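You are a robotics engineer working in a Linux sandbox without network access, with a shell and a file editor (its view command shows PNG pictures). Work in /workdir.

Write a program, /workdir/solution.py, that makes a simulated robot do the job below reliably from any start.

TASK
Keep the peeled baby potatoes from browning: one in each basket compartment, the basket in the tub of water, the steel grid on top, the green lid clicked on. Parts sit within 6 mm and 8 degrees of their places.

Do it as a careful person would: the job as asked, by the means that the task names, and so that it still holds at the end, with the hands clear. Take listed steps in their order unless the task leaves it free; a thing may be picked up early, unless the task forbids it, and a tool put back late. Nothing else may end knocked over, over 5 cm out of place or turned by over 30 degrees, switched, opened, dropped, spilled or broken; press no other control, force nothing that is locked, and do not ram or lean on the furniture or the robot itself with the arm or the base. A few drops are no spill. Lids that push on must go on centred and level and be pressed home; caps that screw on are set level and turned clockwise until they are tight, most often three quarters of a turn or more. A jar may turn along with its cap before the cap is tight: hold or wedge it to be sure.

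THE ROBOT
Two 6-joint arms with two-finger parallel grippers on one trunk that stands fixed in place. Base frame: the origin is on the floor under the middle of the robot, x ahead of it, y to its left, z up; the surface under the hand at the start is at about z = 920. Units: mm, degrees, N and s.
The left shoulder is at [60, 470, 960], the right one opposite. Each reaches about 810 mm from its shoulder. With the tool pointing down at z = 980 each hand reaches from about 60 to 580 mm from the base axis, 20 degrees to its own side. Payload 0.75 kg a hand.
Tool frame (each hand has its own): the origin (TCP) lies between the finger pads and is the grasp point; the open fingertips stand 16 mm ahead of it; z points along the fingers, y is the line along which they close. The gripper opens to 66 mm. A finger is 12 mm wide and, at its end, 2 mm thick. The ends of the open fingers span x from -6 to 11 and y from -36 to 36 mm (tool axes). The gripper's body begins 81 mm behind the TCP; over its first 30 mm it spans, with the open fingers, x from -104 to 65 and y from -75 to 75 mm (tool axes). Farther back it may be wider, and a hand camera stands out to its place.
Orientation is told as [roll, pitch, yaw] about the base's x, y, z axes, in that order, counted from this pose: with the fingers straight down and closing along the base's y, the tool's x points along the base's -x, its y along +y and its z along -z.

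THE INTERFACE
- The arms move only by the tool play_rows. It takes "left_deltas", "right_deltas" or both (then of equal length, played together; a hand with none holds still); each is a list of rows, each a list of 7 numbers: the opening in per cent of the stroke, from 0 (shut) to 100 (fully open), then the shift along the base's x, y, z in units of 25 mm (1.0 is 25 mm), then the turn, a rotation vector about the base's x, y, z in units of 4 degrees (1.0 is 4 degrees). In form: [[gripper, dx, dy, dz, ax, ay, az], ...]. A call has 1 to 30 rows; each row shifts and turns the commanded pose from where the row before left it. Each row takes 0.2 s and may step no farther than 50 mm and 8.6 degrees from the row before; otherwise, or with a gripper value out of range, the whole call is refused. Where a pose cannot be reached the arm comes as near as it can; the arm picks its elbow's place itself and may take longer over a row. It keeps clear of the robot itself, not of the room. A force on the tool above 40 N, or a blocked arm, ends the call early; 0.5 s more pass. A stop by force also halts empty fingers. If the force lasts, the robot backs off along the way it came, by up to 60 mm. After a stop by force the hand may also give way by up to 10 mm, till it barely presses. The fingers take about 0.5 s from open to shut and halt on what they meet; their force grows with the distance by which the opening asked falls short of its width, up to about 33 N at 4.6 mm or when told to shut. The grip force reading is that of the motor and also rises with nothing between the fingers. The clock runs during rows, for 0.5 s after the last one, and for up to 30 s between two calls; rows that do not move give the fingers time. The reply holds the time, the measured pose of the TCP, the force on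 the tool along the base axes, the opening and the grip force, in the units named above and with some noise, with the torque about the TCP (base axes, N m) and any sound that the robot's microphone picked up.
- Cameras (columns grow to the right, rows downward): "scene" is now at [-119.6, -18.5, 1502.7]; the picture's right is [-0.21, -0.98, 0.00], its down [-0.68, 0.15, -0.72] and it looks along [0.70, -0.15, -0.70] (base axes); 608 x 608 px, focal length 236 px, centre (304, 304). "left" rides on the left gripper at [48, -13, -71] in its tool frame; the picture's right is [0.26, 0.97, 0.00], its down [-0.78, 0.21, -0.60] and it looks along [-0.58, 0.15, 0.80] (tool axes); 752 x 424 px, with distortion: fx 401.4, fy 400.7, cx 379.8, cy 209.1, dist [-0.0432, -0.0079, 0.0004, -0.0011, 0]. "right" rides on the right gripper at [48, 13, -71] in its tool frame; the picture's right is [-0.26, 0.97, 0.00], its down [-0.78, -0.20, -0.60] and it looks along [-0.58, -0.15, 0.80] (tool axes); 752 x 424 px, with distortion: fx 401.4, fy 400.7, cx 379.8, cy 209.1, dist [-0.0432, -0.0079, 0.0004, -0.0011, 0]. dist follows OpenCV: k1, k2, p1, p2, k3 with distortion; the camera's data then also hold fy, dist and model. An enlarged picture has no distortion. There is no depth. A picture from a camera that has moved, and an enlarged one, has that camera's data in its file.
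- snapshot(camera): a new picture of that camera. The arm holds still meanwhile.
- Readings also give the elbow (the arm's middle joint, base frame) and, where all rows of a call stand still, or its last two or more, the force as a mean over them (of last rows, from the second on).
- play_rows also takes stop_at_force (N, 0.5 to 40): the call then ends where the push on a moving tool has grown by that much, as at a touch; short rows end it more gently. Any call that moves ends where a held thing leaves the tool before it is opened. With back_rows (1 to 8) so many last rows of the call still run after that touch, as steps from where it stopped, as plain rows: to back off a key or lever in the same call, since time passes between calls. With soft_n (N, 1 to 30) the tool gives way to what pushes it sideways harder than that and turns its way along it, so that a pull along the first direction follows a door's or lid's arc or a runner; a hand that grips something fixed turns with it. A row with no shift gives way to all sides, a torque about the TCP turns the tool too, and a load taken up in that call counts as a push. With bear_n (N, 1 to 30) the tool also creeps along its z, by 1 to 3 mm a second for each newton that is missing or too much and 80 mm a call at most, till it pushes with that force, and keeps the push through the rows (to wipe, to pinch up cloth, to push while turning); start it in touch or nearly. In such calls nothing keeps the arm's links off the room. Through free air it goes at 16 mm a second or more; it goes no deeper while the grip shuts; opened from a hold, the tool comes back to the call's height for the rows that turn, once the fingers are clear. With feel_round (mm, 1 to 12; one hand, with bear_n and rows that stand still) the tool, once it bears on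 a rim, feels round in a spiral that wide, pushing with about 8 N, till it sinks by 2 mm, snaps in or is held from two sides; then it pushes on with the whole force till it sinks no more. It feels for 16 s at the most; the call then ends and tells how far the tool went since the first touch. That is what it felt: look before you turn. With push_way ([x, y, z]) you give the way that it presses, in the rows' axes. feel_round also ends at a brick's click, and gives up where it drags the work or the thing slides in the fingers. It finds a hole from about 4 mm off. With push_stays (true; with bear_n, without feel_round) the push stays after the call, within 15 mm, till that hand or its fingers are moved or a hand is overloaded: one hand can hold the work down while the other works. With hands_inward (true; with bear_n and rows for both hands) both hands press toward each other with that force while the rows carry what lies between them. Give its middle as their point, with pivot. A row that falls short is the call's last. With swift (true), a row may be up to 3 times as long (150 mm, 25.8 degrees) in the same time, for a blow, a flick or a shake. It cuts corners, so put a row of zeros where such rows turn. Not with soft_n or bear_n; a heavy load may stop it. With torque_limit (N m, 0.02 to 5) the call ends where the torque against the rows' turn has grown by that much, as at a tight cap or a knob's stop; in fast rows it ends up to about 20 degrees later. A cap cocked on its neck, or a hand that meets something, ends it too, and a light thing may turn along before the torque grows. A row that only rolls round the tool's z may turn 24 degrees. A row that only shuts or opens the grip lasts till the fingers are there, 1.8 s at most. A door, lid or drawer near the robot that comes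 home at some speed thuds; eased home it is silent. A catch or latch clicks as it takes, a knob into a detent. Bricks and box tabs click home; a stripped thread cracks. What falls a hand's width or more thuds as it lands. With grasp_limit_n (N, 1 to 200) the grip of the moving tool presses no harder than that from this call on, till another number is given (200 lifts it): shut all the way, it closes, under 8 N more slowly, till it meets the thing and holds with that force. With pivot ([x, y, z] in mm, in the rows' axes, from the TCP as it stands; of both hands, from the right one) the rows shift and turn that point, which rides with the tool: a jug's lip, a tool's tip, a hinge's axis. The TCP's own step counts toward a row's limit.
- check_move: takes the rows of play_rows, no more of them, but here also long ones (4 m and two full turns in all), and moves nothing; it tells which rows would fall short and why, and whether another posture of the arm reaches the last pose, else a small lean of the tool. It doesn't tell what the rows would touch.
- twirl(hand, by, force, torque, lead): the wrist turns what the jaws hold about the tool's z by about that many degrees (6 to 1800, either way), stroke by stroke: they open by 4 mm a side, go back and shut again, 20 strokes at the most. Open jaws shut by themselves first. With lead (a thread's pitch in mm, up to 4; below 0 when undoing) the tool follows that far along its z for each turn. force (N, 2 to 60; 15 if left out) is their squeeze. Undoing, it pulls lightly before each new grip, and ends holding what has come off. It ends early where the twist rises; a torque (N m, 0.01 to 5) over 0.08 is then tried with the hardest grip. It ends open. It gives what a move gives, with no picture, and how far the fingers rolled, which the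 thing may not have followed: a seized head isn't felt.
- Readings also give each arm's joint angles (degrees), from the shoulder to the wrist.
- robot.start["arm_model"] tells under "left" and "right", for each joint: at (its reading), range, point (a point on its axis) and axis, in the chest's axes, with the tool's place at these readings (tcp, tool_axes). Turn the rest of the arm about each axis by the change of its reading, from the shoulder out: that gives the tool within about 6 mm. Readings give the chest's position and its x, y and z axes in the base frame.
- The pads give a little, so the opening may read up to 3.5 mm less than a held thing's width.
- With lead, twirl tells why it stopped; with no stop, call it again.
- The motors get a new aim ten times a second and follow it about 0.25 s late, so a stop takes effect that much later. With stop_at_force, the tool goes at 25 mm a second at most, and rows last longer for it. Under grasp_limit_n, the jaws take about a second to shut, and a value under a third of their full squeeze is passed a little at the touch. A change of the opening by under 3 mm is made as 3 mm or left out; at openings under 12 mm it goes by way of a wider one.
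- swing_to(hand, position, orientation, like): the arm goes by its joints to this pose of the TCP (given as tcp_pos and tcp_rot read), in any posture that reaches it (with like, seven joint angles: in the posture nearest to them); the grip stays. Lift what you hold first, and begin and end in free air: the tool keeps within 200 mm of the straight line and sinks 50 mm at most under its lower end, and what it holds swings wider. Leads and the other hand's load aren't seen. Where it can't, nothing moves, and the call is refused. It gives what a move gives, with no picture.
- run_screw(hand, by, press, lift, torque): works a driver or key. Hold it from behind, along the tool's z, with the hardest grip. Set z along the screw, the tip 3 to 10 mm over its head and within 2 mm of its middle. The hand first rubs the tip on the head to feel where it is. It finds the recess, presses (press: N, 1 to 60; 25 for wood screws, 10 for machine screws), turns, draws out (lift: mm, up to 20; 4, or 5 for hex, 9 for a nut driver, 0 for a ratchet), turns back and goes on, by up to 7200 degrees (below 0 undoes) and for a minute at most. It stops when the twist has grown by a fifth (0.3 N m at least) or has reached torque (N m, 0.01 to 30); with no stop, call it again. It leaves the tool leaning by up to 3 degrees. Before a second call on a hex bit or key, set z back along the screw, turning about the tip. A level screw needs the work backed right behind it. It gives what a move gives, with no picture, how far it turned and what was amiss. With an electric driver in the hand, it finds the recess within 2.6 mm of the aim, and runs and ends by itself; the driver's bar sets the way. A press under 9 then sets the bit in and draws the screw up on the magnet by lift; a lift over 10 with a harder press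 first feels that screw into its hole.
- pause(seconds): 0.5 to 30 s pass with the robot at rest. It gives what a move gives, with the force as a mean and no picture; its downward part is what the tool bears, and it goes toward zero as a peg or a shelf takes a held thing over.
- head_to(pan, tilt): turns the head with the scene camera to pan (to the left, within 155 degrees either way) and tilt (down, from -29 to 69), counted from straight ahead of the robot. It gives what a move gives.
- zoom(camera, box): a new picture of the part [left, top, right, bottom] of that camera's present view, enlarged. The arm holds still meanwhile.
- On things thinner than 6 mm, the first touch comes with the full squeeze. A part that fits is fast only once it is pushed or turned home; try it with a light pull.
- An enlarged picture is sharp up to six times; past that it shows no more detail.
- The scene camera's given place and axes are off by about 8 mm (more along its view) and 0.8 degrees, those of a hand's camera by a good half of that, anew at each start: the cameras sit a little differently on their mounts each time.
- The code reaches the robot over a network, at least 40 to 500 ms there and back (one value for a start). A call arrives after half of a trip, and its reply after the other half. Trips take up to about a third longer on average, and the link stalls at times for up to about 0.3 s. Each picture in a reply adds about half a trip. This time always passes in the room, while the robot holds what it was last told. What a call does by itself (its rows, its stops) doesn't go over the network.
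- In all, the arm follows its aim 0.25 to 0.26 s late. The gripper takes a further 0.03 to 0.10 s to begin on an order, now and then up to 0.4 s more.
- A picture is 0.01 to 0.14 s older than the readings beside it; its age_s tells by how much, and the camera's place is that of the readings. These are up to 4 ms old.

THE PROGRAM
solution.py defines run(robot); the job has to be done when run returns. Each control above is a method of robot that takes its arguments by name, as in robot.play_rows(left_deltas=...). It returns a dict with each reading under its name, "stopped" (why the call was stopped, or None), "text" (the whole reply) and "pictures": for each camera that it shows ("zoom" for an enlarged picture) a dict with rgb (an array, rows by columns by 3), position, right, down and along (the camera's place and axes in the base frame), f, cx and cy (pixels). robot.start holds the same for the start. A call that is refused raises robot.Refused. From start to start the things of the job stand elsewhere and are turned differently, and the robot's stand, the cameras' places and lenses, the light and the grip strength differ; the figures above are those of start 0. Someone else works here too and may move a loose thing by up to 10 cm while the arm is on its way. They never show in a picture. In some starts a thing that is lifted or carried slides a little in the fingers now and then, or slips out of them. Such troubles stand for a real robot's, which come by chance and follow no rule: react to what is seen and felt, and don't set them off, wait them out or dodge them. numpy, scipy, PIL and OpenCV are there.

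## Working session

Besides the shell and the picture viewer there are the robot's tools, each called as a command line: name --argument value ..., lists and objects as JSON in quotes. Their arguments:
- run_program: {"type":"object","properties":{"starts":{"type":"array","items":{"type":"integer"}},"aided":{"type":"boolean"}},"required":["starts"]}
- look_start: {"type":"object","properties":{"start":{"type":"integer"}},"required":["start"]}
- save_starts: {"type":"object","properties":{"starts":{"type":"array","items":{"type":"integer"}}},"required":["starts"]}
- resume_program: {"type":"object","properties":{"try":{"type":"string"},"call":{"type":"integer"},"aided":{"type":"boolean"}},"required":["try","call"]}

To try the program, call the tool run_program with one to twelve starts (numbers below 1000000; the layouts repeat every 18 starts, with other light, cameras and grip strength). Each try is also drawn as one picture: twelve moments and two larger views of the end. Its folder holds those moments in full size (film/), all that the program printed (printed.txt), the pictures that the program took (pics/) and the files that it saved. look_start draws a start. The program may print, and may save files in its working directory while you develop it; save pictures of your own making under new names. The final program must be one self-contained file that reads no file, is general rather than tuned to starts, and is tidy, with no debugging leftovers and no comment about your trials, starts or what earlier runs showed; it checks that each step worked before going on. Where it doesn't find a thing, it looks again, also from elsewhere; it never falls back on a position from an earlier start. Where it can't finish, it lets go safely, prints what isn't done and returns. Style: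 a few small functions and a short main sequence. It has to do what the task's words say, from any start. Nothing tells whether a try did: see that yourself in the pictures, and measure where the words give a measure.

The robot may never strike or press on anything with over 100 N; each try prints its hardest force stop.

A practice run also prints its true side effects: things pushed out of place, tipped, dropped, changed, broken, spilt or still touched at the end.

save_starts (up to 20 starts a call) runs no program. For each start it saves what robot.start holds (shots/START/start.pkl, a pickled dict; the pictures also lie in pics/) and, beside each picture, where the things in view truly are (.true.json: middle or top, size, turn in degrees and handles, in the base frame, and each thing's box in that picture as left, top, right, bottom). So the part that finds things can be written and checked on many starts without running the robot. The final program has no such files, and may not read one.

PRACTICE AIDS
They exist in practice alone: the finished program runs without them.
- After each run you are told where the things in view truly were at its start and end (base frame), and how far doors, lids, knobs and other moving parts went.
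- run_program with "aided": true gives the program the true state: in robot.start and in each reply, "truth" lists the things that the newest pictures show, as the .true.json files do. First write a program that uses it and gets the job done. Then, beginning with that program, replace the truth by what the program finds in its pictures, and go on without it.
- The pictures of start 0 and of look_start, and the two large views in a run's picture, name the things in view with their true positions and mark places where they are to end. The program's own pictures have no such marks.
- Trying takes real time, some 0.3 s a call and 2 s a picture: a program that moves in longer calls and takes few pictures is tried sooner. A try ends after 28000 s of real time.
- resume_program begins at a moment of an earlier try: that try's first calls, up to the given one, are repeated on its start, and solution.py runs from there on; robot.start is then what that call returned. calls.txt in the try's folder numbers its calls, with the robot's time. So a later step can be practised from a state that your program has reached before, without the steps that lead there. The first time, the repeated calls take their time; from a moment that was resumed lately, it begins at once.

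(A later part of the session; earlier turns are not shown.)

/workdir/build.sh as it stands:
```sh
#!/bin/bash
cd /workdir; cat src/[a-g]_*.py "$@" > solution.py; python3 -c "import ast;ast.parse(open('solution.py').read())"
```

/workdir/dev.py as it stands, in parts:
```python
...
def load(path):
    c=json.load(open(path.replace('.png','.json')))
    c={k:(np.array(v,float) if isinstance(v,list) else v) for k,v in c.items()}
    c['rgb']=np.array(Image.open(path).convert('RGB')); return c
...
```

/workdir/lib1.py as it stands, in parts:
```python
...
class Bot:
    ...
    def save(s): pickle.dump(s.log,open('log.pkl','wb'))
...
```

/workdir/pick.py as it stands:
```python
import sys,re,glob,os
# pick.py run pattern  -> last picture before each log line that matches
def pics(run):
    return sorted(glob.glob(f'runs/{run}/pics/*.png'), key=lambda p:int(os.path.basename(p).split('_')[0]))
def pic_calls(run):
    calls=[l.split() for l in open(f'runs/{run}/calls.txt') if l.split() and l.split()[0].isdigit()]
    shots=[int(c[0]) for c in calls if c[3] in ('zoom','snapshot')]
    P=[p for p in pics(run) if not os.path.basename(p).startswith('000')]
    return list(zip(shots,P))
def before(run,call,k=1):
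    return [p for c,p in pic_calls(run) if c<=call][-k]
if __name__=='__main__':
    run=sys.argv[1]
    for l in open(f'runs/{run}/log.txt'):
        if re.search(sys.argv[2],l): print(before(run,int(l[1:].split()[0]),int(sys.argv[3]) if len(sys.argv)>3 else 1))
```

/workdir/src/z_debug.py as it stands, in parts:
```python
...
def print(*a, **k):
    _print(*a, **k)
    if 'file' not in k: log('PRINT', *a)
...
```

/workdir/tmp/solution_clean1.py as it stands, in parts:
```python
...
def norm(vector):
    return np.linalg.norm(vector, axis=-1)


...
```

run_program --starts '[198,199,200,201,202,203,204,205,209,210,213,215]'

```text
start 198: the program ran to its end; ended at 579 s after 406 calls; force stops 0; side effects: none; picture: runs/017_start198/film.png
truly, at the start (base frame, mm): soaking basket middle [471.0, 162.0, 963.0], turned -87.0 degrees; baby potato middle [316.0, 170.0, 945.0], turned -4.0 degrees; baby potato middle [337.0, 79.0, 945.0], turned -173.0 degrees; baby potato middle [321.0, 20.0, 945.0], turned -178.0 degrees; baby potato middle [277.0, -45.0, 940.0], turned -156.0 degrees; steel sinker grid middle [464.0, -13.0, 934.0], turned -99.0 degrees; soaking tub lid middle [442.0, -502.0, 938.0], turned 83.0 degrees; glass soaking tub middle [395.0, -190.0, 970.0], turned -90.0 degrees; narrow prep board middle [319.0, 58.0, 924.0], turned -88.0 degrees; measuring jug middle [630.0, -50.0, 992.0], turned -90.0 degrees
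truly, at the end (base frame, mm): soaking basket middle [396.0, -190.0, 969.0], turned -87.0 degrees; baby potato middle [420.0, -151.0, 947.0], turned 43.0 degrees; baby potato middle [427.0, -217.0, 947.0], turned -63.0 degrees; baby potato middle [364.0, -219.0, 946.0], turned -139.0 degrees; baby potato middle [370.0, -153.0, 946.0], turned -65.0 degrees; steel sinker grid middle [396.0, -191.0, 990.0], turned -100.0 degrees; soaking tub lid middle [395.0, -190.0, 1031.0], turned 83.0 degrees; glass soaking tub middle [395.0, -190.0, 970.0], turned -90.0 degrees; cloth drawer middle [459.0, -450.0, 781.0], slid to 0.0 (shut 0.0, open 350.0)
truly, parts that move: cloth drawer slides from 0 (shut) to 350 (open) mm: 0 at the start, 0 to 0 on the way, 0 at the end
Done: the potatoes are under water, under the grid and the lid.

start 199: the program ran to its end; ended at 794 s after 506 calls; force stops 0; side effects: none; picture: runs/017_start199/film.png
truly, at the start (base frame, mm): soaking basket middle [455.0, 115.0, 963.0], turned -90.0 degrees; baby potato middle [297.0, 148.0, 945.0], turned -96.0 degrees; baby potato middle [278.0, -283.0, 936.0], turned -90.0 degrees; baby potato middle [326.0, -13.0, 945.0], turned -175.0 degrees; steel sinker grid middle [478.0, -50.0, 934.0], turned -95.0 degrees; soaking tub lid middle [406.0, -460.0, 938.0], turned -106.0 degrees; glass soaking tub middle [395.0, -240.0, 970.0], turned -90.0 degrees; cloth drawer middle [459.0, -500.0, 781.0], slid to 0.0 (shut 0.0, open 350.0)
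truly, at the end (base frame, mm): soaking basket middle [396.0, -240.0, 969.0], turned -90.0 degrees; baby potato middle [433.0, -214.0, 946.0], turned -149.0 degrees; baby potato middle [367.0, -268.0, 946.0], turned -126.0 degrees; baby potato middle [428.0, -272.0, 947.0], turned 116.0 degrees; baby potato middle [371.0, -215.0, 946.0], turned -42.0 degrees; steel sinker grid middle [397.0, -241.0, 990.0], turned -95.0 degrees; soaking tub lid middle [395.0, -240.0, 1031.0], turned -107.0 degrees; glass soaking tub middle [395.0, -240.0, 970.0], turned -90.0 degrees; cloth drawer middle [459.0, -500.0, 781.0], slid to 0.0 (shut 0.0, open 350.0)
truly, parts that move: cloth drawer slides from 0 (shut) to 350 (open) mm: 0 at the start, 0 to 0 on the way, 0 at the end
Starting the step anew: the lid is not where it was.
Done: the potatoes are under water, under the grid and the lid.

start 200: the program ran to its end; ended at 735 s after 443 calls; force stops 0; side effects: none; picture: runs/017_start200/film.png
truly, at the start (base frame, mm): soaking basket middle [496.0, 252.0, 963.0], turned 94.0 degrees; baby potato middle [372.0, 292.0, 945.0], turned -6.0 degrees; baby potato middle [321.0, 228.0, 936.0], turned 50.0 degrees; baby potato middle [372.0, 142.0, 945.0], turned 180.0 degrees; baby potato middle [347.0, 45.0, 945.0], turned 113.0 degrees; steel sinker grid middle [490.0, 87.0, 934.0], turned -87.0 degrees; soaking tub lid middle [465.0, -354.0, 938.0], turned 35.0 degrees; glass soaking tub middle [445.0, -90.0, 970.0], turned -90.0 degrees; narrow prep board middle [372.0, 180.0, 924.0], turned -90.0 degrees
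truly, at the end (base frame, mm): steel sinker grid middle [445.0, -89.0, 990.0], turned -69.0 degrees; soaking tub lid middle [445.0, -90.0, 1031.0], turned 35.0 degrees; narrow prep board middle [372.0, 180.0, 924.0], turned -90.0 degrees
truly, parts that move: cloth drawer slides from 0 (shut) to 350 (open) mm: 0 at the start, 0 to 0 on the way, 0 at the end
Done: the potatoes are under water, under the grid and the lid.

start 201: the program ran to its end; ended at 612 s after 377 calls; force stops 0; side effects: none; picture: runs/017_start201/film.png
truly, at the start (base frame, mm): soaking basket middle [523.0, 265.0, 963.0], turned -89.0 degrees; baby potato middle [375.0, 307.0, 945.0], turned -8.0 degrees; baby potato middle [315.0, 227.0, 936.0], turned 64.0 degrees; baby potato middle [320.0, 113.0, 937.0], turned -80.0 degrees; baby potato middle [344.0, 48.0, 945.0], turned -4.0 degrees; steel sinker grid middle [512.0, 88.0, 934.0], turned -92.0 degrees; soaking tub lid middle [449.0, -315.0, 938.0], turned -109.0 degrees; narrow prep board middle [371.0, 195.0, 924.0], turned -92.0 degrees; glass soaking tub middle [445.0, -90.0, 970.0], turned -90.0 degrees; measuring jug middle [680.0, 50.0, 992.0], turned -90.0 degrees; sponge middle [670.0, 270.0, 936.0]
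truly, at the end (base frame, mm): steel sinker grid middle [448.0, -88.0, 990.0], turned -92.0 degrees; soaking tub lid middle [445.0, -90.0, 1031.0], turned -110.0 degrees; narrow prep board middle [371.0, 195.0, 924.0], turned -92.0 degrees
truly, parts that move: cloth drawer slides from 0 (shut) to 350 (open) mm: 0 at the start, 0 to 0 on the way, 0 at the end
Done: the potatoes are under water, under the grid and the lid.

start 202: the program ran to its end; ended at 891 s after 480 calls; force stops 0; side effects: none; picture: runs/017_start202/film.png
truly, at the start (base frame, mm): soaking basket middle [557.0, 339.0, 963.0], turned -101.0 degrees; baby potato middle [368.0, 331.0, 939.0], turned -90.0 degrees; baby potato middle [413.0, 250.0, 945.0], turned 8.0 degrees; baby potato middle [416.0, 174.0, 945.0], turned -179.0 degrees; baby potato middle [541.0, -183.0, 936.0], turned -39.0 degrees; steel sinker grid middle [563.0, 140.0, 934.0], turned -83.0 degrees; soaking tub lid middle [512.0, -369.0, 938.0], turned 19.0 degrees; narrow prep board middle [414.0, 212.0, 924.0], turned -89.0 degrees; glass soaking tub middle [495.0, -40.0, 970.0], turned -90.0 degrees
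truly, at the end (base frame, mm): steel sinker grid middle [496.0, -41.0, 990.0], turned -67.0 degrees; soaking tub lid middle [495.0, -40.0, 1031.0], turned 19.0 degrees; narrow prep board middle [415.0, 212.0, 924.0], turned -89.0 degrees
truly, parts that move: cloth drawer slides from 0 (shut) to 350 (open) mm: 0 at the start, 0 to 0 on the way, 0 at the end
Done: the potatoes are under water, under the grid and the lid.

start 203: the program ran to its end; ended at 548 s after 381 calls; force stops 0; side effects: none; picture: runs/017_start203/film.png
truly, at the start (base frame, mm): soaking basket middle [507.0, 364.0, 963.0], turned -96.0 degrees; baby potato middle [362.0, 247.0, 945.0], turned 0.0 degrees; baby potato middle [349.0, 353.0, 945.0], turned -29.0 degrees; baby potato middle [332.0, 27.0, 936.0], turned -88.0 degrees; baby potato middle [358.0, 140.0, 945.0], turned -19.0 degrees; steel sinker grid middle [513.0, 181.0, 934.0], turned 91.0 degrees; soaking tub lid middle [431.0, -234.0, 938.0], turned 139.0 degrees; narrow prep board middle [361.0, 268.0, 924.0], turned -91.0 degrees; glass soaking tub middle [445.0, 10.0, 970.0], turned -90.0 degrees; measuring jug middle [680.0, 150.0, 992.0], turned -90.0 degrees; sponge middle [670.0, 370.0, 936.0]
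truly, at the end (base frame, mm): steel sinker grid middle [443.0, 8.0, 990.0], turned 91.0 degrees; soaking tub lid middle [445.0, 10.0, 1032.0], turned 138.0 degrees; narrow prep board middle [361.0, 268.0, 924.0], turned -91.0 degrees
truly, parts that move: cloth drawer slides from 0 (shut) to 350 (open) mm: 0 at the start, 0 to 0 on the way, 0 at the end
Done: the potatoes are under water, under the grid and the lid.

start 204: the program ran to its end; ended at 578 s after 398 calls; force stops 0; side effects: none; picture: runs/017_start204/film.png
truly, at the start (base frame, mm): soaking basket middle [454.0, 96.0, 963.0], turned -89.0 degrees; baby potato middle [333.0, 134.0, 945.0], turned 14.0 degrees; baby potato middle [275.0, 61.0, 937.0], turned -109.0 degrees; baby potato middle [322.0, -8.0, 945.0], turned 180.0 degrees; baby potato middle [297.0, -101.0, 945.0], turned -43.0 degrees; steel sinker grid middle [483.0, -71.0, 934.0], turned -89.0 degrees; soaking tub lid middle [384.0, -469.0, 938.0], turned -79.0 degrees; glass soaking tub middle [395.0, -240.0, 970.0], turned -90.0 degrees; narrow prep board middle [322.0, 30.0, 924.0], turned -90.0 degrees; measuring jug middle [630.0, -100.0, 992.0], turned -90.0 degrees
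truly, at the end (base frame, mm): soaking basket middle [397.0, -241.0, 969.0], turned -89.0 degrees; baby potato middle [361.0, -269.0, 946.0], turned 38.0 degrees; baby potato middle [426.0, -217.0, 946.0], turned -157.0 degrees; baby potato middle [368.0, -215.0, 947.0], turned -51.0 degrees; baby potato middle [424.0, -267.0, 947.0], turned -42.0 degrees; steel sinker grid middle [397.0, -241.0, 990.0], turned -90.0 degrees; soaking tub lid middle [395.0, -240.0, 1031.0], turned -79.0 degrees; glass soaking tub middle [395.0, -240.0, 970.0], turned -90.0 degrees; cloth drawer middle [459.0, -500.0, 781.0], slid to 0.0 (shut 0.0, open 350.0)
truly, parts that move: cloth drawer slides from 0 (shut) to 350 (open) mm: 0 at the start, 0 to 0 on the way, 0 at the end
Done: the potatoes are under water, under the grid and the lid.

start 205: the program ran to its end; ended at 654 s after 405 calls; force stops 0; side effects: none; picture: runs/017_start205/film.png
truly, at the start (base frame, mm): soaking basket middle [494.0, 264.0, 963.0], turned -92.0 degrees; baby potato middle [372.0, 292.0, 945.0], turned -6.0 degrees; baby potato middle [349.0, 205.0, 945.0], turned 4.0 degrees; baby potato middle [384.0, 118.0, 945.0], turned -91.0 degrees; baby potato middle [347.0, 36.0, 945.0], turned -68.0 degrees; steel sinker grid middle [500.0, 89.0, 934.0], turned -90.0 degrees; soaking tub lid middle [472.0, -310.0, 938.0], turned 66.0 degrees; narrow prep board middle [372.0, 180.0, 924.0], turned -90.0 degrees; glass soaking tub middle [445.0, -90.0, 970.0], turned -90.0 degrees
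truly, at the end (base frame, mm): steel sinker grid middle [442.0, -86.0, 990.0], turned -90.0 degrees; soaking tub lid middle [444.0, -87.0, 1032.0], turned 65.0 degrees; narrow prep board middle [372.0, 180.0, 924.0], turned -90.0 degrees
truly, parts that move: cloth drawer slides from 0 (shut) to 350 (open) mm: 0 at the start, 0 to 0 on the way, 0 at the end
Done: the potatoes are under water, under the grid and the lid.

start 209: the program ran to its end; ended at 693 s after 466 calls; force stops 0; side effects: none; picture: runs/017_start209/film.png
truly, at the start (base frame, mm): soaking basket middle [520.0, 127.0, 963.0], turned -92.0 degrees; baby potato middle [354.0, 164.0, 945.0], turned -156.0 degrees; baby potato middle [365.0, 77.0, 945.0], turned 42.0 degrees; baby potato middle [382.0, 2.0, 945.0], turned 78.0 degrees; baby potato middle [335.0, -85.0, 945.0], turned -28.0 degrees; steel sinker grid middle [505.0, -58.0, 934.0], turned -90.0 degrees; soaking tub lid middle [421.0, -482.0, 938.0], turned -3.0 degrees; glass soaking tub middle [445.0, -240.0, 970.0], turned -90.0 degrees; narrow prep board middle [358.0, 33.0, 924.0], turned -88.0 degrees
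truly, at the end (base frame, mm): soaking basket middle [448.0, -241.0, 969.0], turned -95.0 degrees; baby potato middle [487.0, -218.0, 946.0], turned -162.0 degrees; baby potato middle [474.0, -272.0, 947.0], turned 114.0 degrees; baby potato middle [413.0, -272.0, 947.0], turned -5.0 degrees; steel sinker grid middle [448.0, -240.0, 990.0], turned -90.0 degrees; soaking tub lid middle [445.0, -240.0, 1032.0], turned -2.0 degrees; glass soaking tub middle [445.0, -240.0, 970.0], turned -90.0 degrees; cloth drawer middle [509.0, -500.0, 781.0], slid to 0.0 (shut 0.0, open 350.0)
truly, parts that move: cloth drawer slides from 0 (shut) to 350 (open) mm: 0 at the start, 0 to 0 on the way, 0 at the end
Starting the step anew: the right arm stopped: stopped in row 4 (right hand): the held thing left the tool; the commanded pose is now the measured one.
Starting the step anew: the right arm stopped: stopped in row 4 (right hand): the held thing left the tool; the commanded pose is now the measured one.
Done: the potatoes are under water, under the grid and the lid.

start 210: the program ran to its end; ended at 754 s after 497 calls; force stops 0; side effects: none; picture: runs/017_start210/film.png
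truly, at the start (base frame, mm): soaking basket middle [562.0, 258.0, 963.0], turned -85.0 degrees; baby potato middle [377.0, 270.0, 939.0], turned -54.0 degrees; baby potato middle [369.0, 201.0, 936.0], turned 104.0 degrees; baby potato middle [426.0, 143.0, 945.0], turned 179.0 degrees; baby potato middle [437.0, 43.0, 945.0], turned 91.0 degrees; steel sinker grid middle [550.0, 85.0, 934.0], turned -88.0 degrees; soaking tub lid middle [531.0, -403.0, 938.0], turned -171.0 degrees; glass soaking tub middle [495.0, -90.0, 970.0], turned -90.0 degrees; narrow prep board middle [426.0, 181.0, 924.0], turned -91.0 degrees
truly, at the end (base frame, mm): steel sinker grid middle [494.0, -91.0, 990.0], turned -94.0 degrees; soaking tub lid middle [495.0, -90.0, 1032.0], turned -171.0 degrees; narrow prep board middle [420.0, 179.0, 924.0], turned -90.0 degrees
truly, parts that move: cloth drawer slides from 0 (shut) to 350 (open) mm: 0 at the start, 0 to 0 on the way, 0 at the end
Done: the potatoes are under water, under the grid and the lid.

start 213: the program ran to its end; ended at 766 s after 483 calls; force stops 0; side effects: none; picture: runs/017_start213/film.png
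truly, at the start (base frame, mm): soaking basket middle [455.0, 215.0, 963.0], turned -90.0 degrees; baby potato middle [343.0, 264.0, 945.0], turned 0.0 degrees; baby potato middle [321.0, 168.0, 945.0], turned 7.0 degrees; baby potato middle [277.0, 82.0, 940.0], turned -138.0 degrees; baby potato middle [345.0, -12.0, 945.0], turned -107.0 degrees; steel sinker grid middle [455.0, 42.0, 934.0], turned -90.0 degrees; soaking tub lid middle [395.0, -396.0, 938.0], turned 92.0 degrees; glass soaking tub middle [395.0, -140.0, 970.0], turned -90.0 degrees; narrow prep board middle [322.0, 130.0, 924.0], turned -90.0 degrees; measuring jug middle [630.0, 0.0, 992.0], turned -90.0 degrees; sponge middle [620.0, 220.0, 936.0]
truly, at the end (base frame, mm): soaking basket middle [397.0, -141.0, 969.0], turned -91.0 degrees; steel sinker grid middle [398.0, -141.0, 990.0], turned -92.0 degrees; soaking tub lid middle [395.0, -140.0, 1031.0], turned 93.0 degrees; cloth drawer middle [459.0, -400.0, 781.0], slid to 0.0 (shut 0.0, open 350.0); narrow prep board middle [322.0, 130.0, 924.0], turned -90.0 degrees; glass soaking tub middle [395.0, -140.0, 970.0], turned -90.0 degrees
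truly, parts that move: cloth drawer slides from 0 (shut) to 350 (open) mm: 0 at the start, 0 to 0 on the way, 0 at the end
Done: the potatoes are under water, under the grid and the lid.

start 215: the program ran to its end; ended at 666 s after 466 calls; force stops 0; side effects: none; picture: runs/017_start215/film.png
truly, at the start (base frame, mm): soaking basket middle [471.0, 319.0, 963.0], turned -90.0 degrees; baby potato middle [314.0, 331.0, 945.0], turned -1.0 degrees; baby potato middle [320.0, 257.0, 945.0], turned 12.0 degrees; baby potato middle [282.0, 151.0, 938.0], turned -35.0 degrees; steel sinker grid middle [477.0, 154.0, 934.0], turned -87.0 degrees; soaking tub lid middle [421.0, -284.0, 938.0], turned -58.0 degrees; narrow prep board middle [324.0, 220.0, 924.0], turned -85.0 degrees; glass soaking tub middle [395.0, -40.0, 970.0], turned -90.0 degrees; measuring jug middle [630.0, 100.0, 992.0], turned -90.0 degrees; sponge middle [620.0, 320.0, 936.0]; peeled potato middle [690.0, -581.0, 982.0], turned -71.0 degrees; cloth drawer middle [459.0, -300.0, 781.0], slid to 0.0 (shut 0.0, open 350.0)
truly, at the end (base frame, mm): steel sinker grid middle [391.0, -36.0, 990.0], turned -88.0 degrees; soaking tub lid middle [393.0, -39.0, 1031.0], turned -58.0 degrees; narrow prep board middle [324.0, 220.0, 924.0], turned -85.0 degrees; peeled potato middle [690.0, -581.0, 982.0], turned -71.0 degrees; sponge middle [620.0, 320.0, 936.0]
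truly, parts that move: cloth drawer slides from 0 (shut) to 350 (open) mm: 0 at the start, 0 to 0 on the way, 0 at the end
Done: the potatoes are under water, under the grid and the lid.
```

```bash
cd /workdir && cat > check.py <<'E'
# check.py out runs... : for each run, the picture of the sunk basket, of the laid grid, and the last picture
import sys,glob,json,os,numpy as np
from PIL import Image,ImageDraw
from pick import pics
out=sys.argv[1]; W=212; tiles=[]
for r in sys.argv[2:]:
    run=os.path.basename(r); P=[p for p in pics(run) if 'zoom' in p]
    J=[json.load(open(p.replace('.png','.json'))) for p in P]
    def key(j): return np.array([(304-j['cx'])/j['f'],(304-j['cy'])/j['f']])
    last=key(J[-1]); near=[i for i,j in enumerate(J) if np.linalg.norm(key(j)-last)<0.13 and j['f']>1.04*J[-1]['f']]
    fs=[round(J[i]['f']) for i in near]
    posts=[i for i in near if i>0 and np.linalg.norm(key(J[i-1])-last)<0.15 and 1.10<J[i]['f']/J[i-1]['f']<1.17 and np.linalg.norm(key(J[i])-key(J[i-1]))<0.045 and np.linalg.norm(key(J[i])-key(J[i-1]))>0.008]
    pair=[i for i in posts if i+2 in posts]
    sel=[pair[0] if pair else posts[1], [i for i in posts if abs(J[i]['f']/J[posts[0]]['f']-1)<0.012][-1], len(P)-1]
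    for i in sel:
        im=Image.open(P[i]).convert('RGB').resize((W,W),Image.LANCZOS); ImageDraw.Draw(im).text((3,3),run[9:]+' '+os.path.basename(P[i])[:3],fill='yellow'); tiles.append(im)
M=Image.new('RGB',(6*W,W*((len(tiles)+5)//6)))
for k,t in enumerate(tiles): M.paste(t,(k%6*W,k//6*W))
M.save(out)
E
python3 check.py tmp/check17.png runs/017_*
```

```text
(no output)
```

View /workdir/tmp/check17.png

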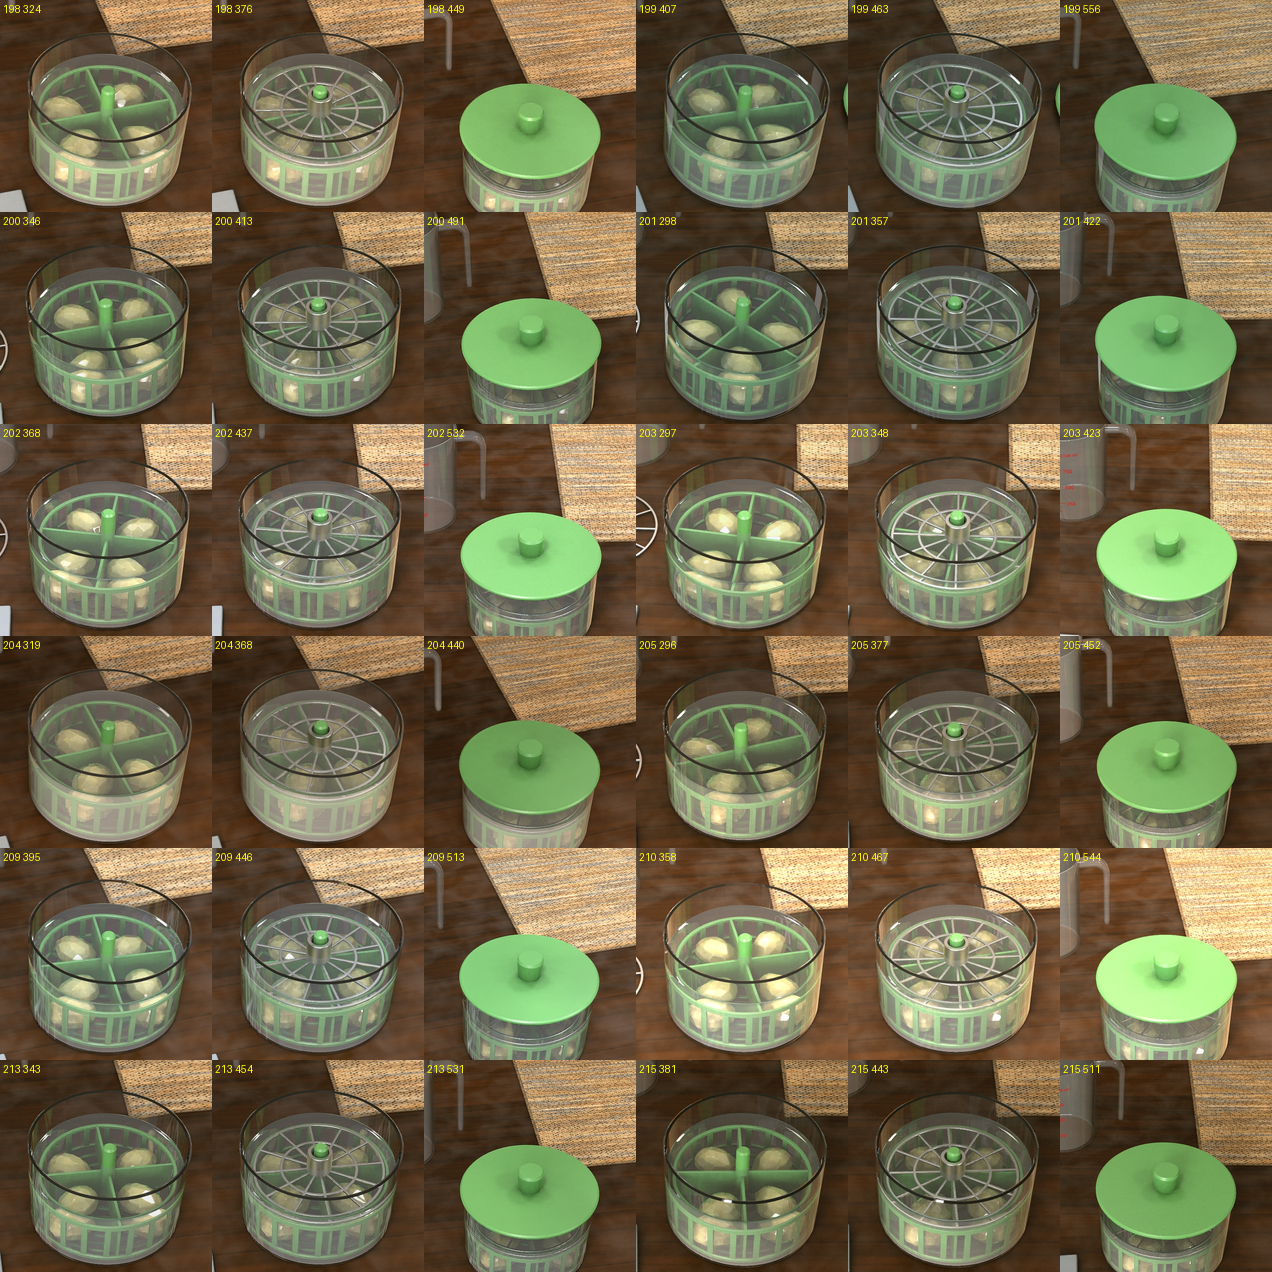

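```bash
cd /workdir && python3 - <<'E'
from pick import *
from PIL import Image,ImageDraw
pc=pic_calls('017_start209'); sel=[(c,p) for c,p in pc if 215<c<345]
W=200; M=Image.new('RGB',(7*W,W*((len(sel)+6)//7)))
for k,(c,p) in enumerate(sel):
    im=Image.open(p).convert('RGB'); im.thumbnail((W,W)); ImageDraw.Draw(im).text((3,3),str(c),fill='yellow'); M.paste(im,(k%7*W,k//7*W))
M.save('tmp/m.png'); print(len(sel))
E
grep -n swing_to runs/017_start209/calls.txt
```

```text
21
2:2 2.9 s swing_to
4:4 7.8 s swing_to
273:273 435.1 s swing_to
301:301 474.7 s swing_to
```

View /workdir/tmp/m.png

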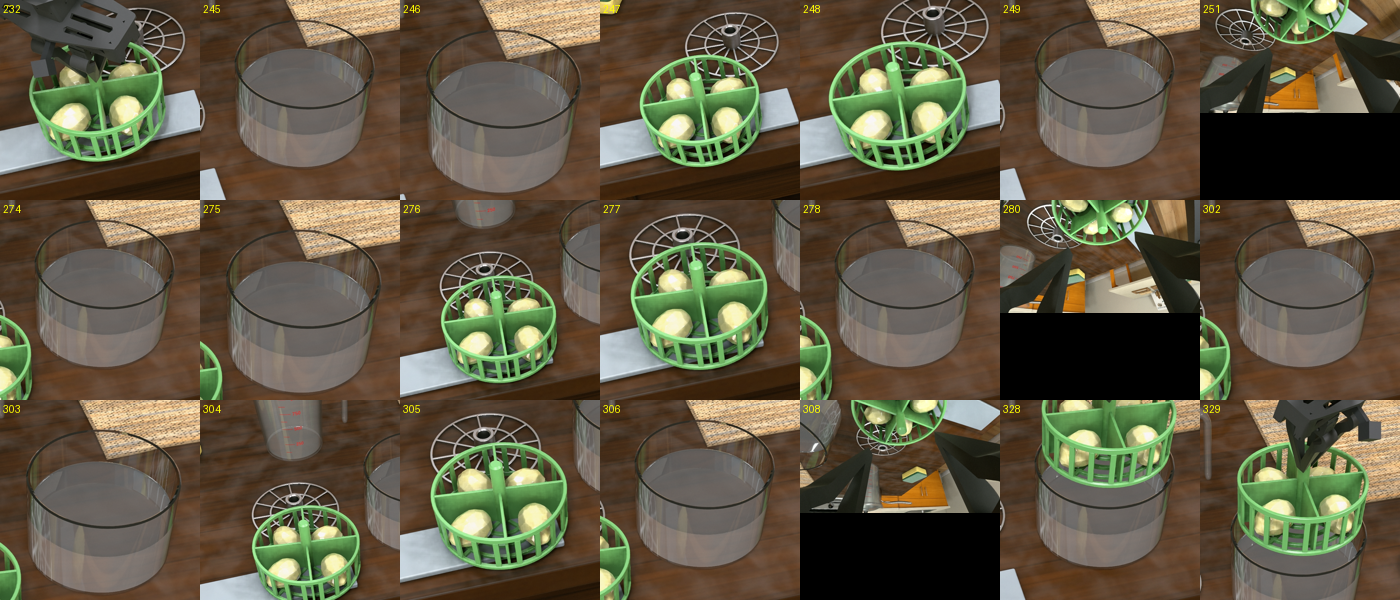

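```bash
cd /workdir && ./build.sh src/z_debug.py
```

```text
(no output)
```

run_program --starts '[209,216,217,222,227,228,231,234,240,245,249,233]' --aided true

```text
start 209: the program ran to its end; ended at 630 s after 424 calls; force stops 0; side effects: none; picture: runs/018_start209/film.png
truly, at the start (base frame, mm): soaking basket middle [520.0, 127.0, 963.0], turned -92.0 degrees; baby potato middle [354.0, 164.0, 945.0], turned -156.0 degrees; baby potato middle [365.0, 77.0, 945.0], turned 42.0 degrees; baby potato middle [382.0, 2.0, 945.0], turned 78.0 degrees; baby potato middle [335.0, -85.0, 945.0], turned -28.0 degrees; steel sinker grid middle [505.0, -58.0, 934.0], turned -90.0 degrees; soaking tub lid middle [421.0, -482.0, 938.0], turned -3.0 degrees; glass soaking tub middle [445.0, -240.0, 970.0], turned -90.0 degrees; narrow prep board middle [358.0, 33.0, 924.0], turned -88.0 degrees
truly, at the end (base frame, mm): soaking basket middle [446.0, -240.0, 969.0], turned -92.0 degrees; baby potato middle [421.0, -275.0, 946.0], turned -131.0 degrees; baby potato middle [469.0, -279.0, 946.0], turned 115.0 degrees; baby potato middle [477.0, -210.0, 947.0], turned 27.0 degrees; steel sinker grid middle [447.0, -241.0, 990.0], turned -94.0 degrees; soaking tub lid middle [445.0, -240.0, 1031.0], turned -2.0 degrees; glass soaking tub middle [445.0, -240.0, 970.0], turned -90.0 degrees; cloth drawer middle [509.0, -500.0, 781.0], slid to 0.0 (shut 0.0, open 350.0)
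truly, parts that move: cloth drawer slides from 0 (shut) to 350 (open) mm: 0 at the start, 0 to 0 on the way, 0 at the end
Done: the potatoes are under water, under the grid and the lid.

start 216: the program ran to its end; ended at 584 s after 415 calls; force stops 0; side effects: none; picture: runs/018_start216/film.png
truly, at the start (base frame, mm): soaking basket middle [471.0, 162.0, 963.0], turned -87.0 degrees; baby potato middle [316.0, 170.0, 945.0], turned -4.0 degrees; baby potato middle [337.0, 79.0, 945.0], turned -173.0 degrees; baby potato middle [321.0, 20.0, 945.0], turned -178.0 degrees; baby potato middle [277.0, -45.0, 940.0], turned -156.0 degrees; steel sinker grid middle [464.0, -13.0, 934.0], turned -99.0 degrees; soaking tub lid middle [442.0, -502.0, 938.0], turned 83.0 degrees; glass soaking tub middle [395.0, -190.0, 970.0], turned -90.0 degrees; narrow prep board middle [319.0, 58.0, 924.0], turned -88.0 degrees; measuring jug middle [630.0, -50.0, 992.0], turned -90.0 degrees
truly, at the end (base frame, mm): soaking basket middle [395.0, -190.0, 969.0], turned -87.0 degrees; baby potato middle [423.0, -158.0, 947.0], turned 39.0 degrees; baby potato middle [369.0, -219.0, 947.0], turned -149.0 degrees; baby potato middle [423.0, -219.0, 947.0], turned -42.0 degrees; baby potato middle [368.0, -153.0, 946.0], turned -46.0 degrees; steel sinker grid middle [395.0, -190.0, 990.0], turned -100.0 degrees; soaking tub lid middle [395.0, -190.0, 1032.0], turned 83.0 degrees; glass soaking tub middle [395.0, -190.0, 970.0], turned -90.0 degrees; cloth drawer middle [459.0, -450.0, 781.0], slid to 0.0 (shut 0.0, open 350.0)
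truly, parts that move: cloth drawer slides from 0 (shut) to 350 (open) mm: 0 at the start, 0 to 0 on the way, 0 at the end
Done: the potatoes are under water, under the grid and the lid.

start 217: the program ran to its end; ended at 824 s after 507 calls; force stops 0; side effects: none; picture: runs/018_start217/film.png
truly, at the start (base frame, mm): soaking basket middle [455.0, 115.0, 963.0], turned -90.0 degrees; baby potato middle [296.0, 148.0, 945.0], turned -96.0 degrees; baby potato middle [278.0, -283.0, 936.0], turned -90.0 degrees; baby potato middle [326.0, -13.0, 945.0], turned -175.0 degrees; steel sinker grid middle [478.0, -50.0, 934.0], turned -95.0 degrees; soaking tub lid middle [407.0, -460.0, 938.0], turned -106.0 degrees; glass soaking tub middle [395.0, -240.0, 970.0], turned -90.0 degrees; narrow prep board middle [322.0, 25.0, 924.0], turned -85.0 degrees; measuring jug middle [630.0, -100.0, 992.0], turned -90.0 degrees
truly, at the end (base frame, mm): soaking basket middle [398.0, -242.0, 969.0], turned -89.0 degrees; baby potato middle [426.0, -207.0, 946.0], turned 45.0 degrees; baby potato middle [371.0, -274.0, 946.0], turned -117.0 degrees; baby potato middle [370.0, -208.0, 946.0], turned 116.0 degrees; baby potato middle [429.0, -274.0, 947.0], turned -43.0 degrees; steel sinker grid middle [399.0, -242.0, 990.0], turned -95.0 degrees; soaking tub lid middle [395.0, -240.0, 1032.0], turned -106.0 degrees; glass soaking tub middle [395.0, -240.0, 970.0], turned -90.0 degrees; cloth drawer middle [459.0, -500.0, 781.0], slid to 0.0 (shut 0.0, open 350.0)
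truly, parts that move: cloth drawer slides from 0 (shut) to 350 (open) mm: 0 at the start, 0 to 0 on the way, 0 at the end
Done: the potatoes are under water, under the grid and the lid.

start 222: the program ran to its end; ended at 718 s after 402 calls; force stops 0; side effects: none; picture: runs/018_start222/film.png
truly, at the start (base frame, mm): soaking basket middle [454.0, 96.0, 963.0], turned -89.0 degrees; baby potato middle [333.0, 134.0, 945.0], turned 14.0 degrees; baby potato middle [275.0, 61.0, 937.0], turned -109.0 degrees; baby potato middle [322.0, -8.0, 945.0], turned 180.0 degrees; baby potato middle [297.0, -101.0, 945.0], turned -43.0 degrees; steel sinker grid middle [483.0, -71.0, 934.0], turned -89.0 degrees; soaking tub lid middle [384.0, -469.0, 938.0], turned -79.0 degrees; glass soaking tub middle [395.0, -240.0, 970.0], turned -90.0 degrees; narrow prep board middle [322.0, 30.0, 924.0], turned -90.0 degrees; measuring jug middle [630.0, -100.0, 992.0], turned -90.0 degrees; cloth drawer middle [459.0, -500.0, 781.0], slid to 0.0 (shut 0.0, open 350.0)
truly, at the end (base frame, mm): soaking basket middle [397.0, -240.0, 969.0], turned -89.0 degrees; baby potato middle [422.0, -203.0, 946.0], turned 38.0 degrees; baby potato middle [371.0, -274.0, 946.0], turned 60.0 degrees; baby potato middle [433.0, -264.0, 946.0], turned -35.0 degrees; steel sinker grid middle [398.0, -240.0, 990.0], turned -89.0 degrees; soaking tub lid middle [395.0, -240.0, 1031.0], turned -79.0 degrees; glass soaking tub middle [395.0, -240.0, 970.0], turned -90.0 degrees; cloth drawer middle [459.0, -500.0, 781.0], slid to 0.0 (shut 0.0, open 350.0)
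truly, parts that move: cloth drawer slides from 0 (shut) to 350 (open) mm: 0 at the start, 0 to 0 on the way, 0 at the end
Done: the potatoes are under water, under the grid and the lid.

start 227: the program ran to its end; ended at 688 s after 435 calls; force stops 0; side effects: none; picture: runs/018_start227/film.png
truly, at the start (base frame, mm): soaking basket middle [520.0, 127.0, 963.0], turned -92.0 degrees; baby potato middle [354.0, 164.0, 945.0], turned -156.0 degrees; baby potato middle [365.0, 77.0, 945.0], turned 42.0 degrees; baby potato middle [382.0, 2.0, 945.0], turned 78.0 degrees; baby potato middle [335.0, -85.0, 945.0], turned -28.0 degrees; steel sinker grid middle [505.0, -58.0, 934.0], turned -90.0 degrees; soaking tub lid middle [421.0, -482.0, 938.0], turned -3.0 degrees; glass soaking tub middle [445.0, -240.0, 970.0], turned -90.0 degrees; narrow prep board middle [358.0, 33.0, 924.0], turned -89.0 degrees; measuring jug middle [680.0, -100.0, 992.0], turned -90.0 degrees
truly, at the end (base frame, mm): soaking basket middle [448.0, -240.0, 969.0], turned -93.0 degrees; baby potato middle [419.0, -271.0, 947.0], turned -132.0 degrees; baby potato middle [424.0, -205.0, 946.0], turned 121.0 degrees; baby potato middle [473.0, -278.0, 946.0], turned 119.0 degrees; baby potato middle [480.0, -214.0, 947.0], turned 28.0 degrees; steel sinker grid middle [448.0, -241.0, 990.0], turned -91.0 degrees; soaking tub lid middle [445.0, -240.0, 1031.0], turned -2.0 degrees; glass soaking tub middle [445.0, -240.0, 970.0], turned -90.0 degrees; cloth drawer middle [509.0, -500.0, 781.0], slid to 0.0 (shut 0.0, open 350.0)
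truly, parts that move: cloth drawer slides from 0 (shut) to 350 (open) mm: 0 at the start, 0 to 0 on the way, 0 at the end
Starting the step anew: the left arm stopped: stopped in row 1 (left hand): the held thing left the tool; the commanded pose is now the measured one.
Done: the potatoes are under water, under the grid and the lid.

start 228: the program ran to its end; ended at 876 s after 550 calls; force stops 0; side effects: none; picture: runs/018_start228/film.png
truly, at the start (base frame, mm): soaking basket middle [562.0, 258.0, 963.0], turned -85.0 degrees; baby potato middle [377.0, 270.0, 939.0], turned -54.0 degrees; baby potato middle [369.0, 202.0, 936.0], turned 104.0 degrees; baby potato middle [426.0, 143.0, 945.0], turned 179.0 degrees; baby potato middle [437.0, 43.0, 945.0], turned 91.0 degrees; steel sinker grid middle [550.0, 85.0, 934.0], turned -88.0 degrees; soaking tub lid middle [531.0, -403.0, 938.0], turned -171.0 degrees; glass soaking tub middle [495.0, -90.0, 970.0], turned -90.0 degrees; narrow prep board middle [426.0, 181.0, 924.0], turned -91.0 degrees
truly, at the end (base frame, mm): steel sinker grid middle [496.0, -88.0, 990.0], turned -94.0 degrees; soaking tub lid middle [495.0, -90.0, 1031.0], turned -171.0 degrees; narrow prep board middle [427.0, 181.0, 924.0], turned -91.0 degrees
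truly, parts that move: cloth drawer slides from 0 (shut) to 350 (open) mm: 0 at the start, 0 to 0 on the way, 0 at the end
Starting the step anew: the left arm stopped: stopped in row 4 (left hand): the held thing left the tool; the commanded pose is now the measured one.
Done: the potatoes are under water, under the grid and the lid.

start 231: the program ran to its end; ended at 704 s after 485 calls; force stops 0; side effects: none; picture: runs/018_start231/film.png
truly, at the start (base frame, mm): soaking basket middle [455.0, 215.0, 963.0], turned -90.0 degrees; baby potato middle [343.0, 264.0, 945.0], turned 0.0 degrees; baby potato middle [321.0, 168.0, 945.0], turned 7.0 degrees; baby potato middle [277.0, 82.0, 940.0], turned -138.0 degrees; baby potato middle [345.0, -12.0, 945.0], turned -107.0 degrees; steel sinker grid middle [455.0, 42.0, 934.0], turned -90.0 degrees; soaking tub lid middle [395.0, -397.0, 938.0], turned 92.0 degrees; narrow prep board middle [322.0, 130.0, 924.0], turned -90.0 degrees; glass soaking tub middle [395.0, -140.0, 970.0], turned -90.0 degrees; measuring jug middle [630.0, 0.0, 992.0], turned -90.0 degrees; sponge middle [620.0, 220.0, 936.0]
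truly, at the end (base frame, mm): steel sinker grid middle [396.0, -142.0, 990.0], turned -86.0 degrees; soaking tub lid middle [395.0, -140.0, 1031.0], turned 92.0 degrees; cloth drawer middle [459.0, -400.0, 781.0], slid to 0.0 (shut 0.0, open 350.0); glass soaking tub middle [395.0, -140.0, 970.0], turned -90.0 degrees
truly, parts that move: cloth drawer slides from 0 (shut) to 350 (open) mm: 0 at the start, 0 to 0 on the way, 0 at the end
Done: the potatoes are under water, under the grid and the lid.

start 234: the program ran to its end; ended at 684 s after 451 calls; force stops 0; side effects: none; picture: runs/018_start234/film.png
truly, at the start (base frame, mm): soaking basket middle [471.0, 162.0, 963.0], turned -87.0 degrees; baby potato middle [316.0, 170.0, 945.0], turned -4.0 degrees; baby potato middle [337.0, 79.0, 945.0], turned -173.0 degrees; baby potato middle [321.0, 20.0, 945.0], turned -178.0 degrees; baby potato middle [277.0, -45.0, 940.0], turned -156.0 degrees; steel sinker grid middle [464.0, -13.0, 934.0], turned -99.0 degrees; soaking tub lid middle [442.0, -502.0, 938.0], turned 83.0 degrees; glass soaking tub middle [395.0, -190.0, 970.0], turned -90.0 degrees; narrow prep board middle [319.0, 58.0, 924.0], turned -88.0 degrees; measuring jug middle [630.0, -50.0, 992.0], turned -90.0 degrees
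truly, at the end (base frame, mm): soaking basket middle [394.0, -190.0, 969.0], turned -89.0 degrees; baby potato middle [369.0, -163.0, 947.0], turned 126.0 degrees; baby potato middle [424.0, -157.0, 947.0], turned 16.0 degrees; baby potato middle [364.0, -216.0, 946.0], turned -139.0 degrees; baby potato middle [432.0, -212.0, 946.0], turned -39.0 degrees; steel sinker grid middle [394.0, -190.0, 990.0], turned -99.0 degrees; soaking tub lid middle [395.0, -190.0, 1031.0], turned 83.0 degrees; glass soaking tub middle [395.0, -190.0, 970.0], turned -90.0 degrees; cloth drawer middle [459.0, -450.0, 781.0], slid to 0.0 (shut 0.0, open 350.0)
truly, parts that move: cloth drawer slides from 0 (shut) to 350 (open) mm: 0 at the start, 0 to 0 on the way, 0 at the end
Starting the step anew: the basket is not where it was.
Done: the potatoes are under water, under the grid and the lid.

start 240: the program ran to its end; ended at 810 s after 473 calls; force stops 0; side effects: none; picture: runs/018_start240/film.png
truly, at the start (base frame, mm): soaking basket middle [454.0, 96.0, 963.0], turned -90.0 degrees; baby potato middle [333.0, 134.0, 945.0], turned 14.0 degrees; baby potato middle [275.0, 61.0, 937.0], turned -109.0 degrees; baby potato middle [322.0, -8.0, 945.0], turned 180.0 degrees; baby potato middle [297.0, -101.0, 945.0], turned -43.0 degrees; steel sinker grid middle [483.0, -72.0, 934.0], turned -89.0 degrees; soaking tub lid middle [384.0, -469.0, 938.0], turned -79.0 degrees; glass soaking tub middle [395.0, -240.0, 970.0], turned -90.0 degrees; cloth drawer middle [459.0, -500.0, 781.0], slid to 0.0 (shut 0.0, open 350.0); measuring jug middle [630.0, -100.0, 992.0], turned -90.0 degrees; narrow prep board middle [322.0, 30.0, 924.0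], turned -90.0 degrees
truly, at the end (base frame, mm): soaking basket middle [395.0, -241.0, 969.0], turned -88.0 degrees; baby potato middle [429.0, -214.0, 946.0], turned 47.0 degrees; baby potato middle [367.0, -268.0, 947.0], turned 48.0 degrees; baby potato middle [367.0, -217.0, 947.0], turned -43.0 degrees; baby potato middle [431.0, -266.0, 946.0], turned -37.0 degrees; steel sinker grid middle [395.0, -242.0, 990.0], turned -94.0 degrees; soaking tub lid middle [395.0, -240.0, 1031.0], turned -87.0 degrees; glass soaking tub middle [395.0, -240.0, 970.0], turned -90.0 degrees; cloth drawer middle [459.0, -500.0, 781.0], slid to 0.0 (shut 0.0, open 350.0)
truly, parts that move: cloth drawer slides from 0 (shut) to 350 (open) mm: 0 at the start, 0 to 0 on the way, 0 at the end
Starting the step anew: the right arm stopped: stopped in row 4 (right hand): the held thing left the tool; the commanded pose is now the measured one.
Done: the potatoes are under water, under the grid and the lid.

start 245: the program ran to its end; ended at 696 s after 408 calls; force stops 0; side effects: none; picture: runs/018_start245/film.png
truly, at the start (base frame, mm): soaking basket middle [520.0, 127.0, 963.0], turned -92.0 degrees; baby potato middle [354.0, 164.0, 945.0], turned -156.0 degrees; baby potato middle [365.0, 77.0, 945.0], turned 42.0 degrees; baby potato middle [382.0, 2.0, 945.0], turned 78.0 degrees; baby potato middle [335.0, -85.0, 945.0], turned -28.0 degrees; steel sinker grid middle [505.0, -58.0, 934.0], turned -90.0 degrees; soaking tub lid middle [421.0, -482.0, 938.0], turned -3.0 degrees; glass soaking tub middle [445.0, -240.0, 970.0], turned -90.0 degrees; narrow prep board middle [358.0, 33.0, 924.0], turned -88.0 degrees; measuring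 jug middle [680.0, -100.0, 992.0], turned -90.0 degrees
truly, at the end (base frame, mm): soaking basket middle [445.0, -240.0, 969.0], turned -92.0 degrees; baby potato middle [423.0, -209.0, 946.0], turned -71.0 degrees; baby potato middle [483.0, -215.0, 946.0], turned -162.0 degrees; baby potato middle [470.0, -278.0, 946.0], turned 140.0 degrees; baby potato middle [405.0, -267.0, 952.0], turned 30.0 degrees; steel sinker grid middle [445.0, -240.0, 990.0], turned -90.0 degrees; soaking tub lid middle [445.0, -240.0, 1031.0], turned -2.0 degrees; glass soaking tub middle [445.0, -240.0, 970.0], turned -90.0 degrees; cloth drawer middle [509.0, -500.0, 781.0], slid to 0.0 (shut 0.0, open 350.0)
truly, parts that move: cloth drawer slides from 0 (shut) to 350 (open) mm: 0 at the start, 0 to 0 on the way, 0 at the end
Done: the potatoes are under water, under the grid and the lid.

start 249: the program ran to its end; ended at 754 s after 467 calls; force stops 0; side effects: none; picture: runs/018_start249/film.png
truly, at the start (base frame, mm): soaking basket middle [455.0, 215.0, 963.0], turned -90.0 degrees; baby potato middle [343.0, 264.0, 945.0], turned 0.0 degrees; baby potato middle [321.0, 168.0, 945.0], turned 7.0 degrees; baby potato middle [277.0, 82.0, 940.0], turned -138.0 degrees; baby potato middle [345.0, -12.0, 945.0], turned -107.0 degrees; steel sinker grid middle [455.0, 42.0, 934.0], turned -90.0 degrees; soaking tub lid middle [395.0, -397.0, 938.0], turned 92.0 degrees; glass soaking tub middle [395.0, -140.0, 970.0], turned -90.0 degrees; narrow prep board middle [322.0, 130.0, 924.0], turned -90.0 degrees; measuring jug middle [630.0, 0.0, 992.0], turned -90.0 degrees; sponge middle [620.0, 220.0, 936.0]
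truly, at the end (base frame, mm): steel sinker grid middle [394.0, -140.0, 990.0], turned -85.0 degrees; soaking tub lid middle [395.0, -140.0, 1031.0], turned 92.0 degrees; cloth drawer middle [459.0, -400.0, 781.0], slid to 0.0 (shut 0.0, open 350.0); glass soaking tub middle [395.0, -140.0, 970.0], turned -90.0 degrees
truly, parts that move: cloth drawer slides from 0 (shut) to 350 (open) mm: 0 at the start, 0 to 0 on the way, 0 at the end
Done: the potatoes are under water, under the grid and the lid.

start 233: the program ran to its end; ended at 665 s after 441 calls; force stops 0; side effects: none; picture: runs/018_start233/film.png
truly, at the start (base frame, mm): soaking basket middle [471.0, 319.0, 963.0], turned -90.0 degrees; baby potato middle [314.0, 331.0, 945.0], turned -1.0 degrees; baby potato middle [320.0, 257.0, 945.0], turned 12.0 degrees; baby potato middle [282.0, 151.0, 938.0], turned -35.0 degrees; steel sinker grid middle [477.0, 154.0, 934.0], turned -87.0 degrees; soaking tub lid middle [421.0, -284.0, 938.0], turned -58.0 degrees; narrow prep board middle [324.0, 220.0, 924.0], turned -85.0 degrees; glass soaking tub middle [395.0, -40.0, 970.0], turned -90.0 degrees; measuring jug middle [630.0, 100.0, 992.0], turned -90.0 degrees; sponge middle [620.0, 320.0, 936.0]; peeled potato middle [690.0, -581.0, 982.0], turned -71.0 degrees; cloth drawer middle [459.0, -300.0, 781.0], slid to 0.0 (shut 0.0, open 350.0)
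truly, at the end (base frame, mm): steel sinker grid middle [395.0, -39.0, 990.0], turned -87.0 degrees; soaking tub lid middle [394.0, -40.0, 1032.0], turned -58.0 degrees; narrow prep board middle [324.0, 220.0, 924.0], turned -85.0 degrees; peeled potato middle [690.0, -581.0, 982.0], turned -71.0 degrees
truly, parts that move: cloth drawer slides from 0 (shut) to 350 (open) mm: 0 at the start, 0 to 0 on the way, 0 at the end
Done: the potatoes are under water, under the grid and the lid.
```

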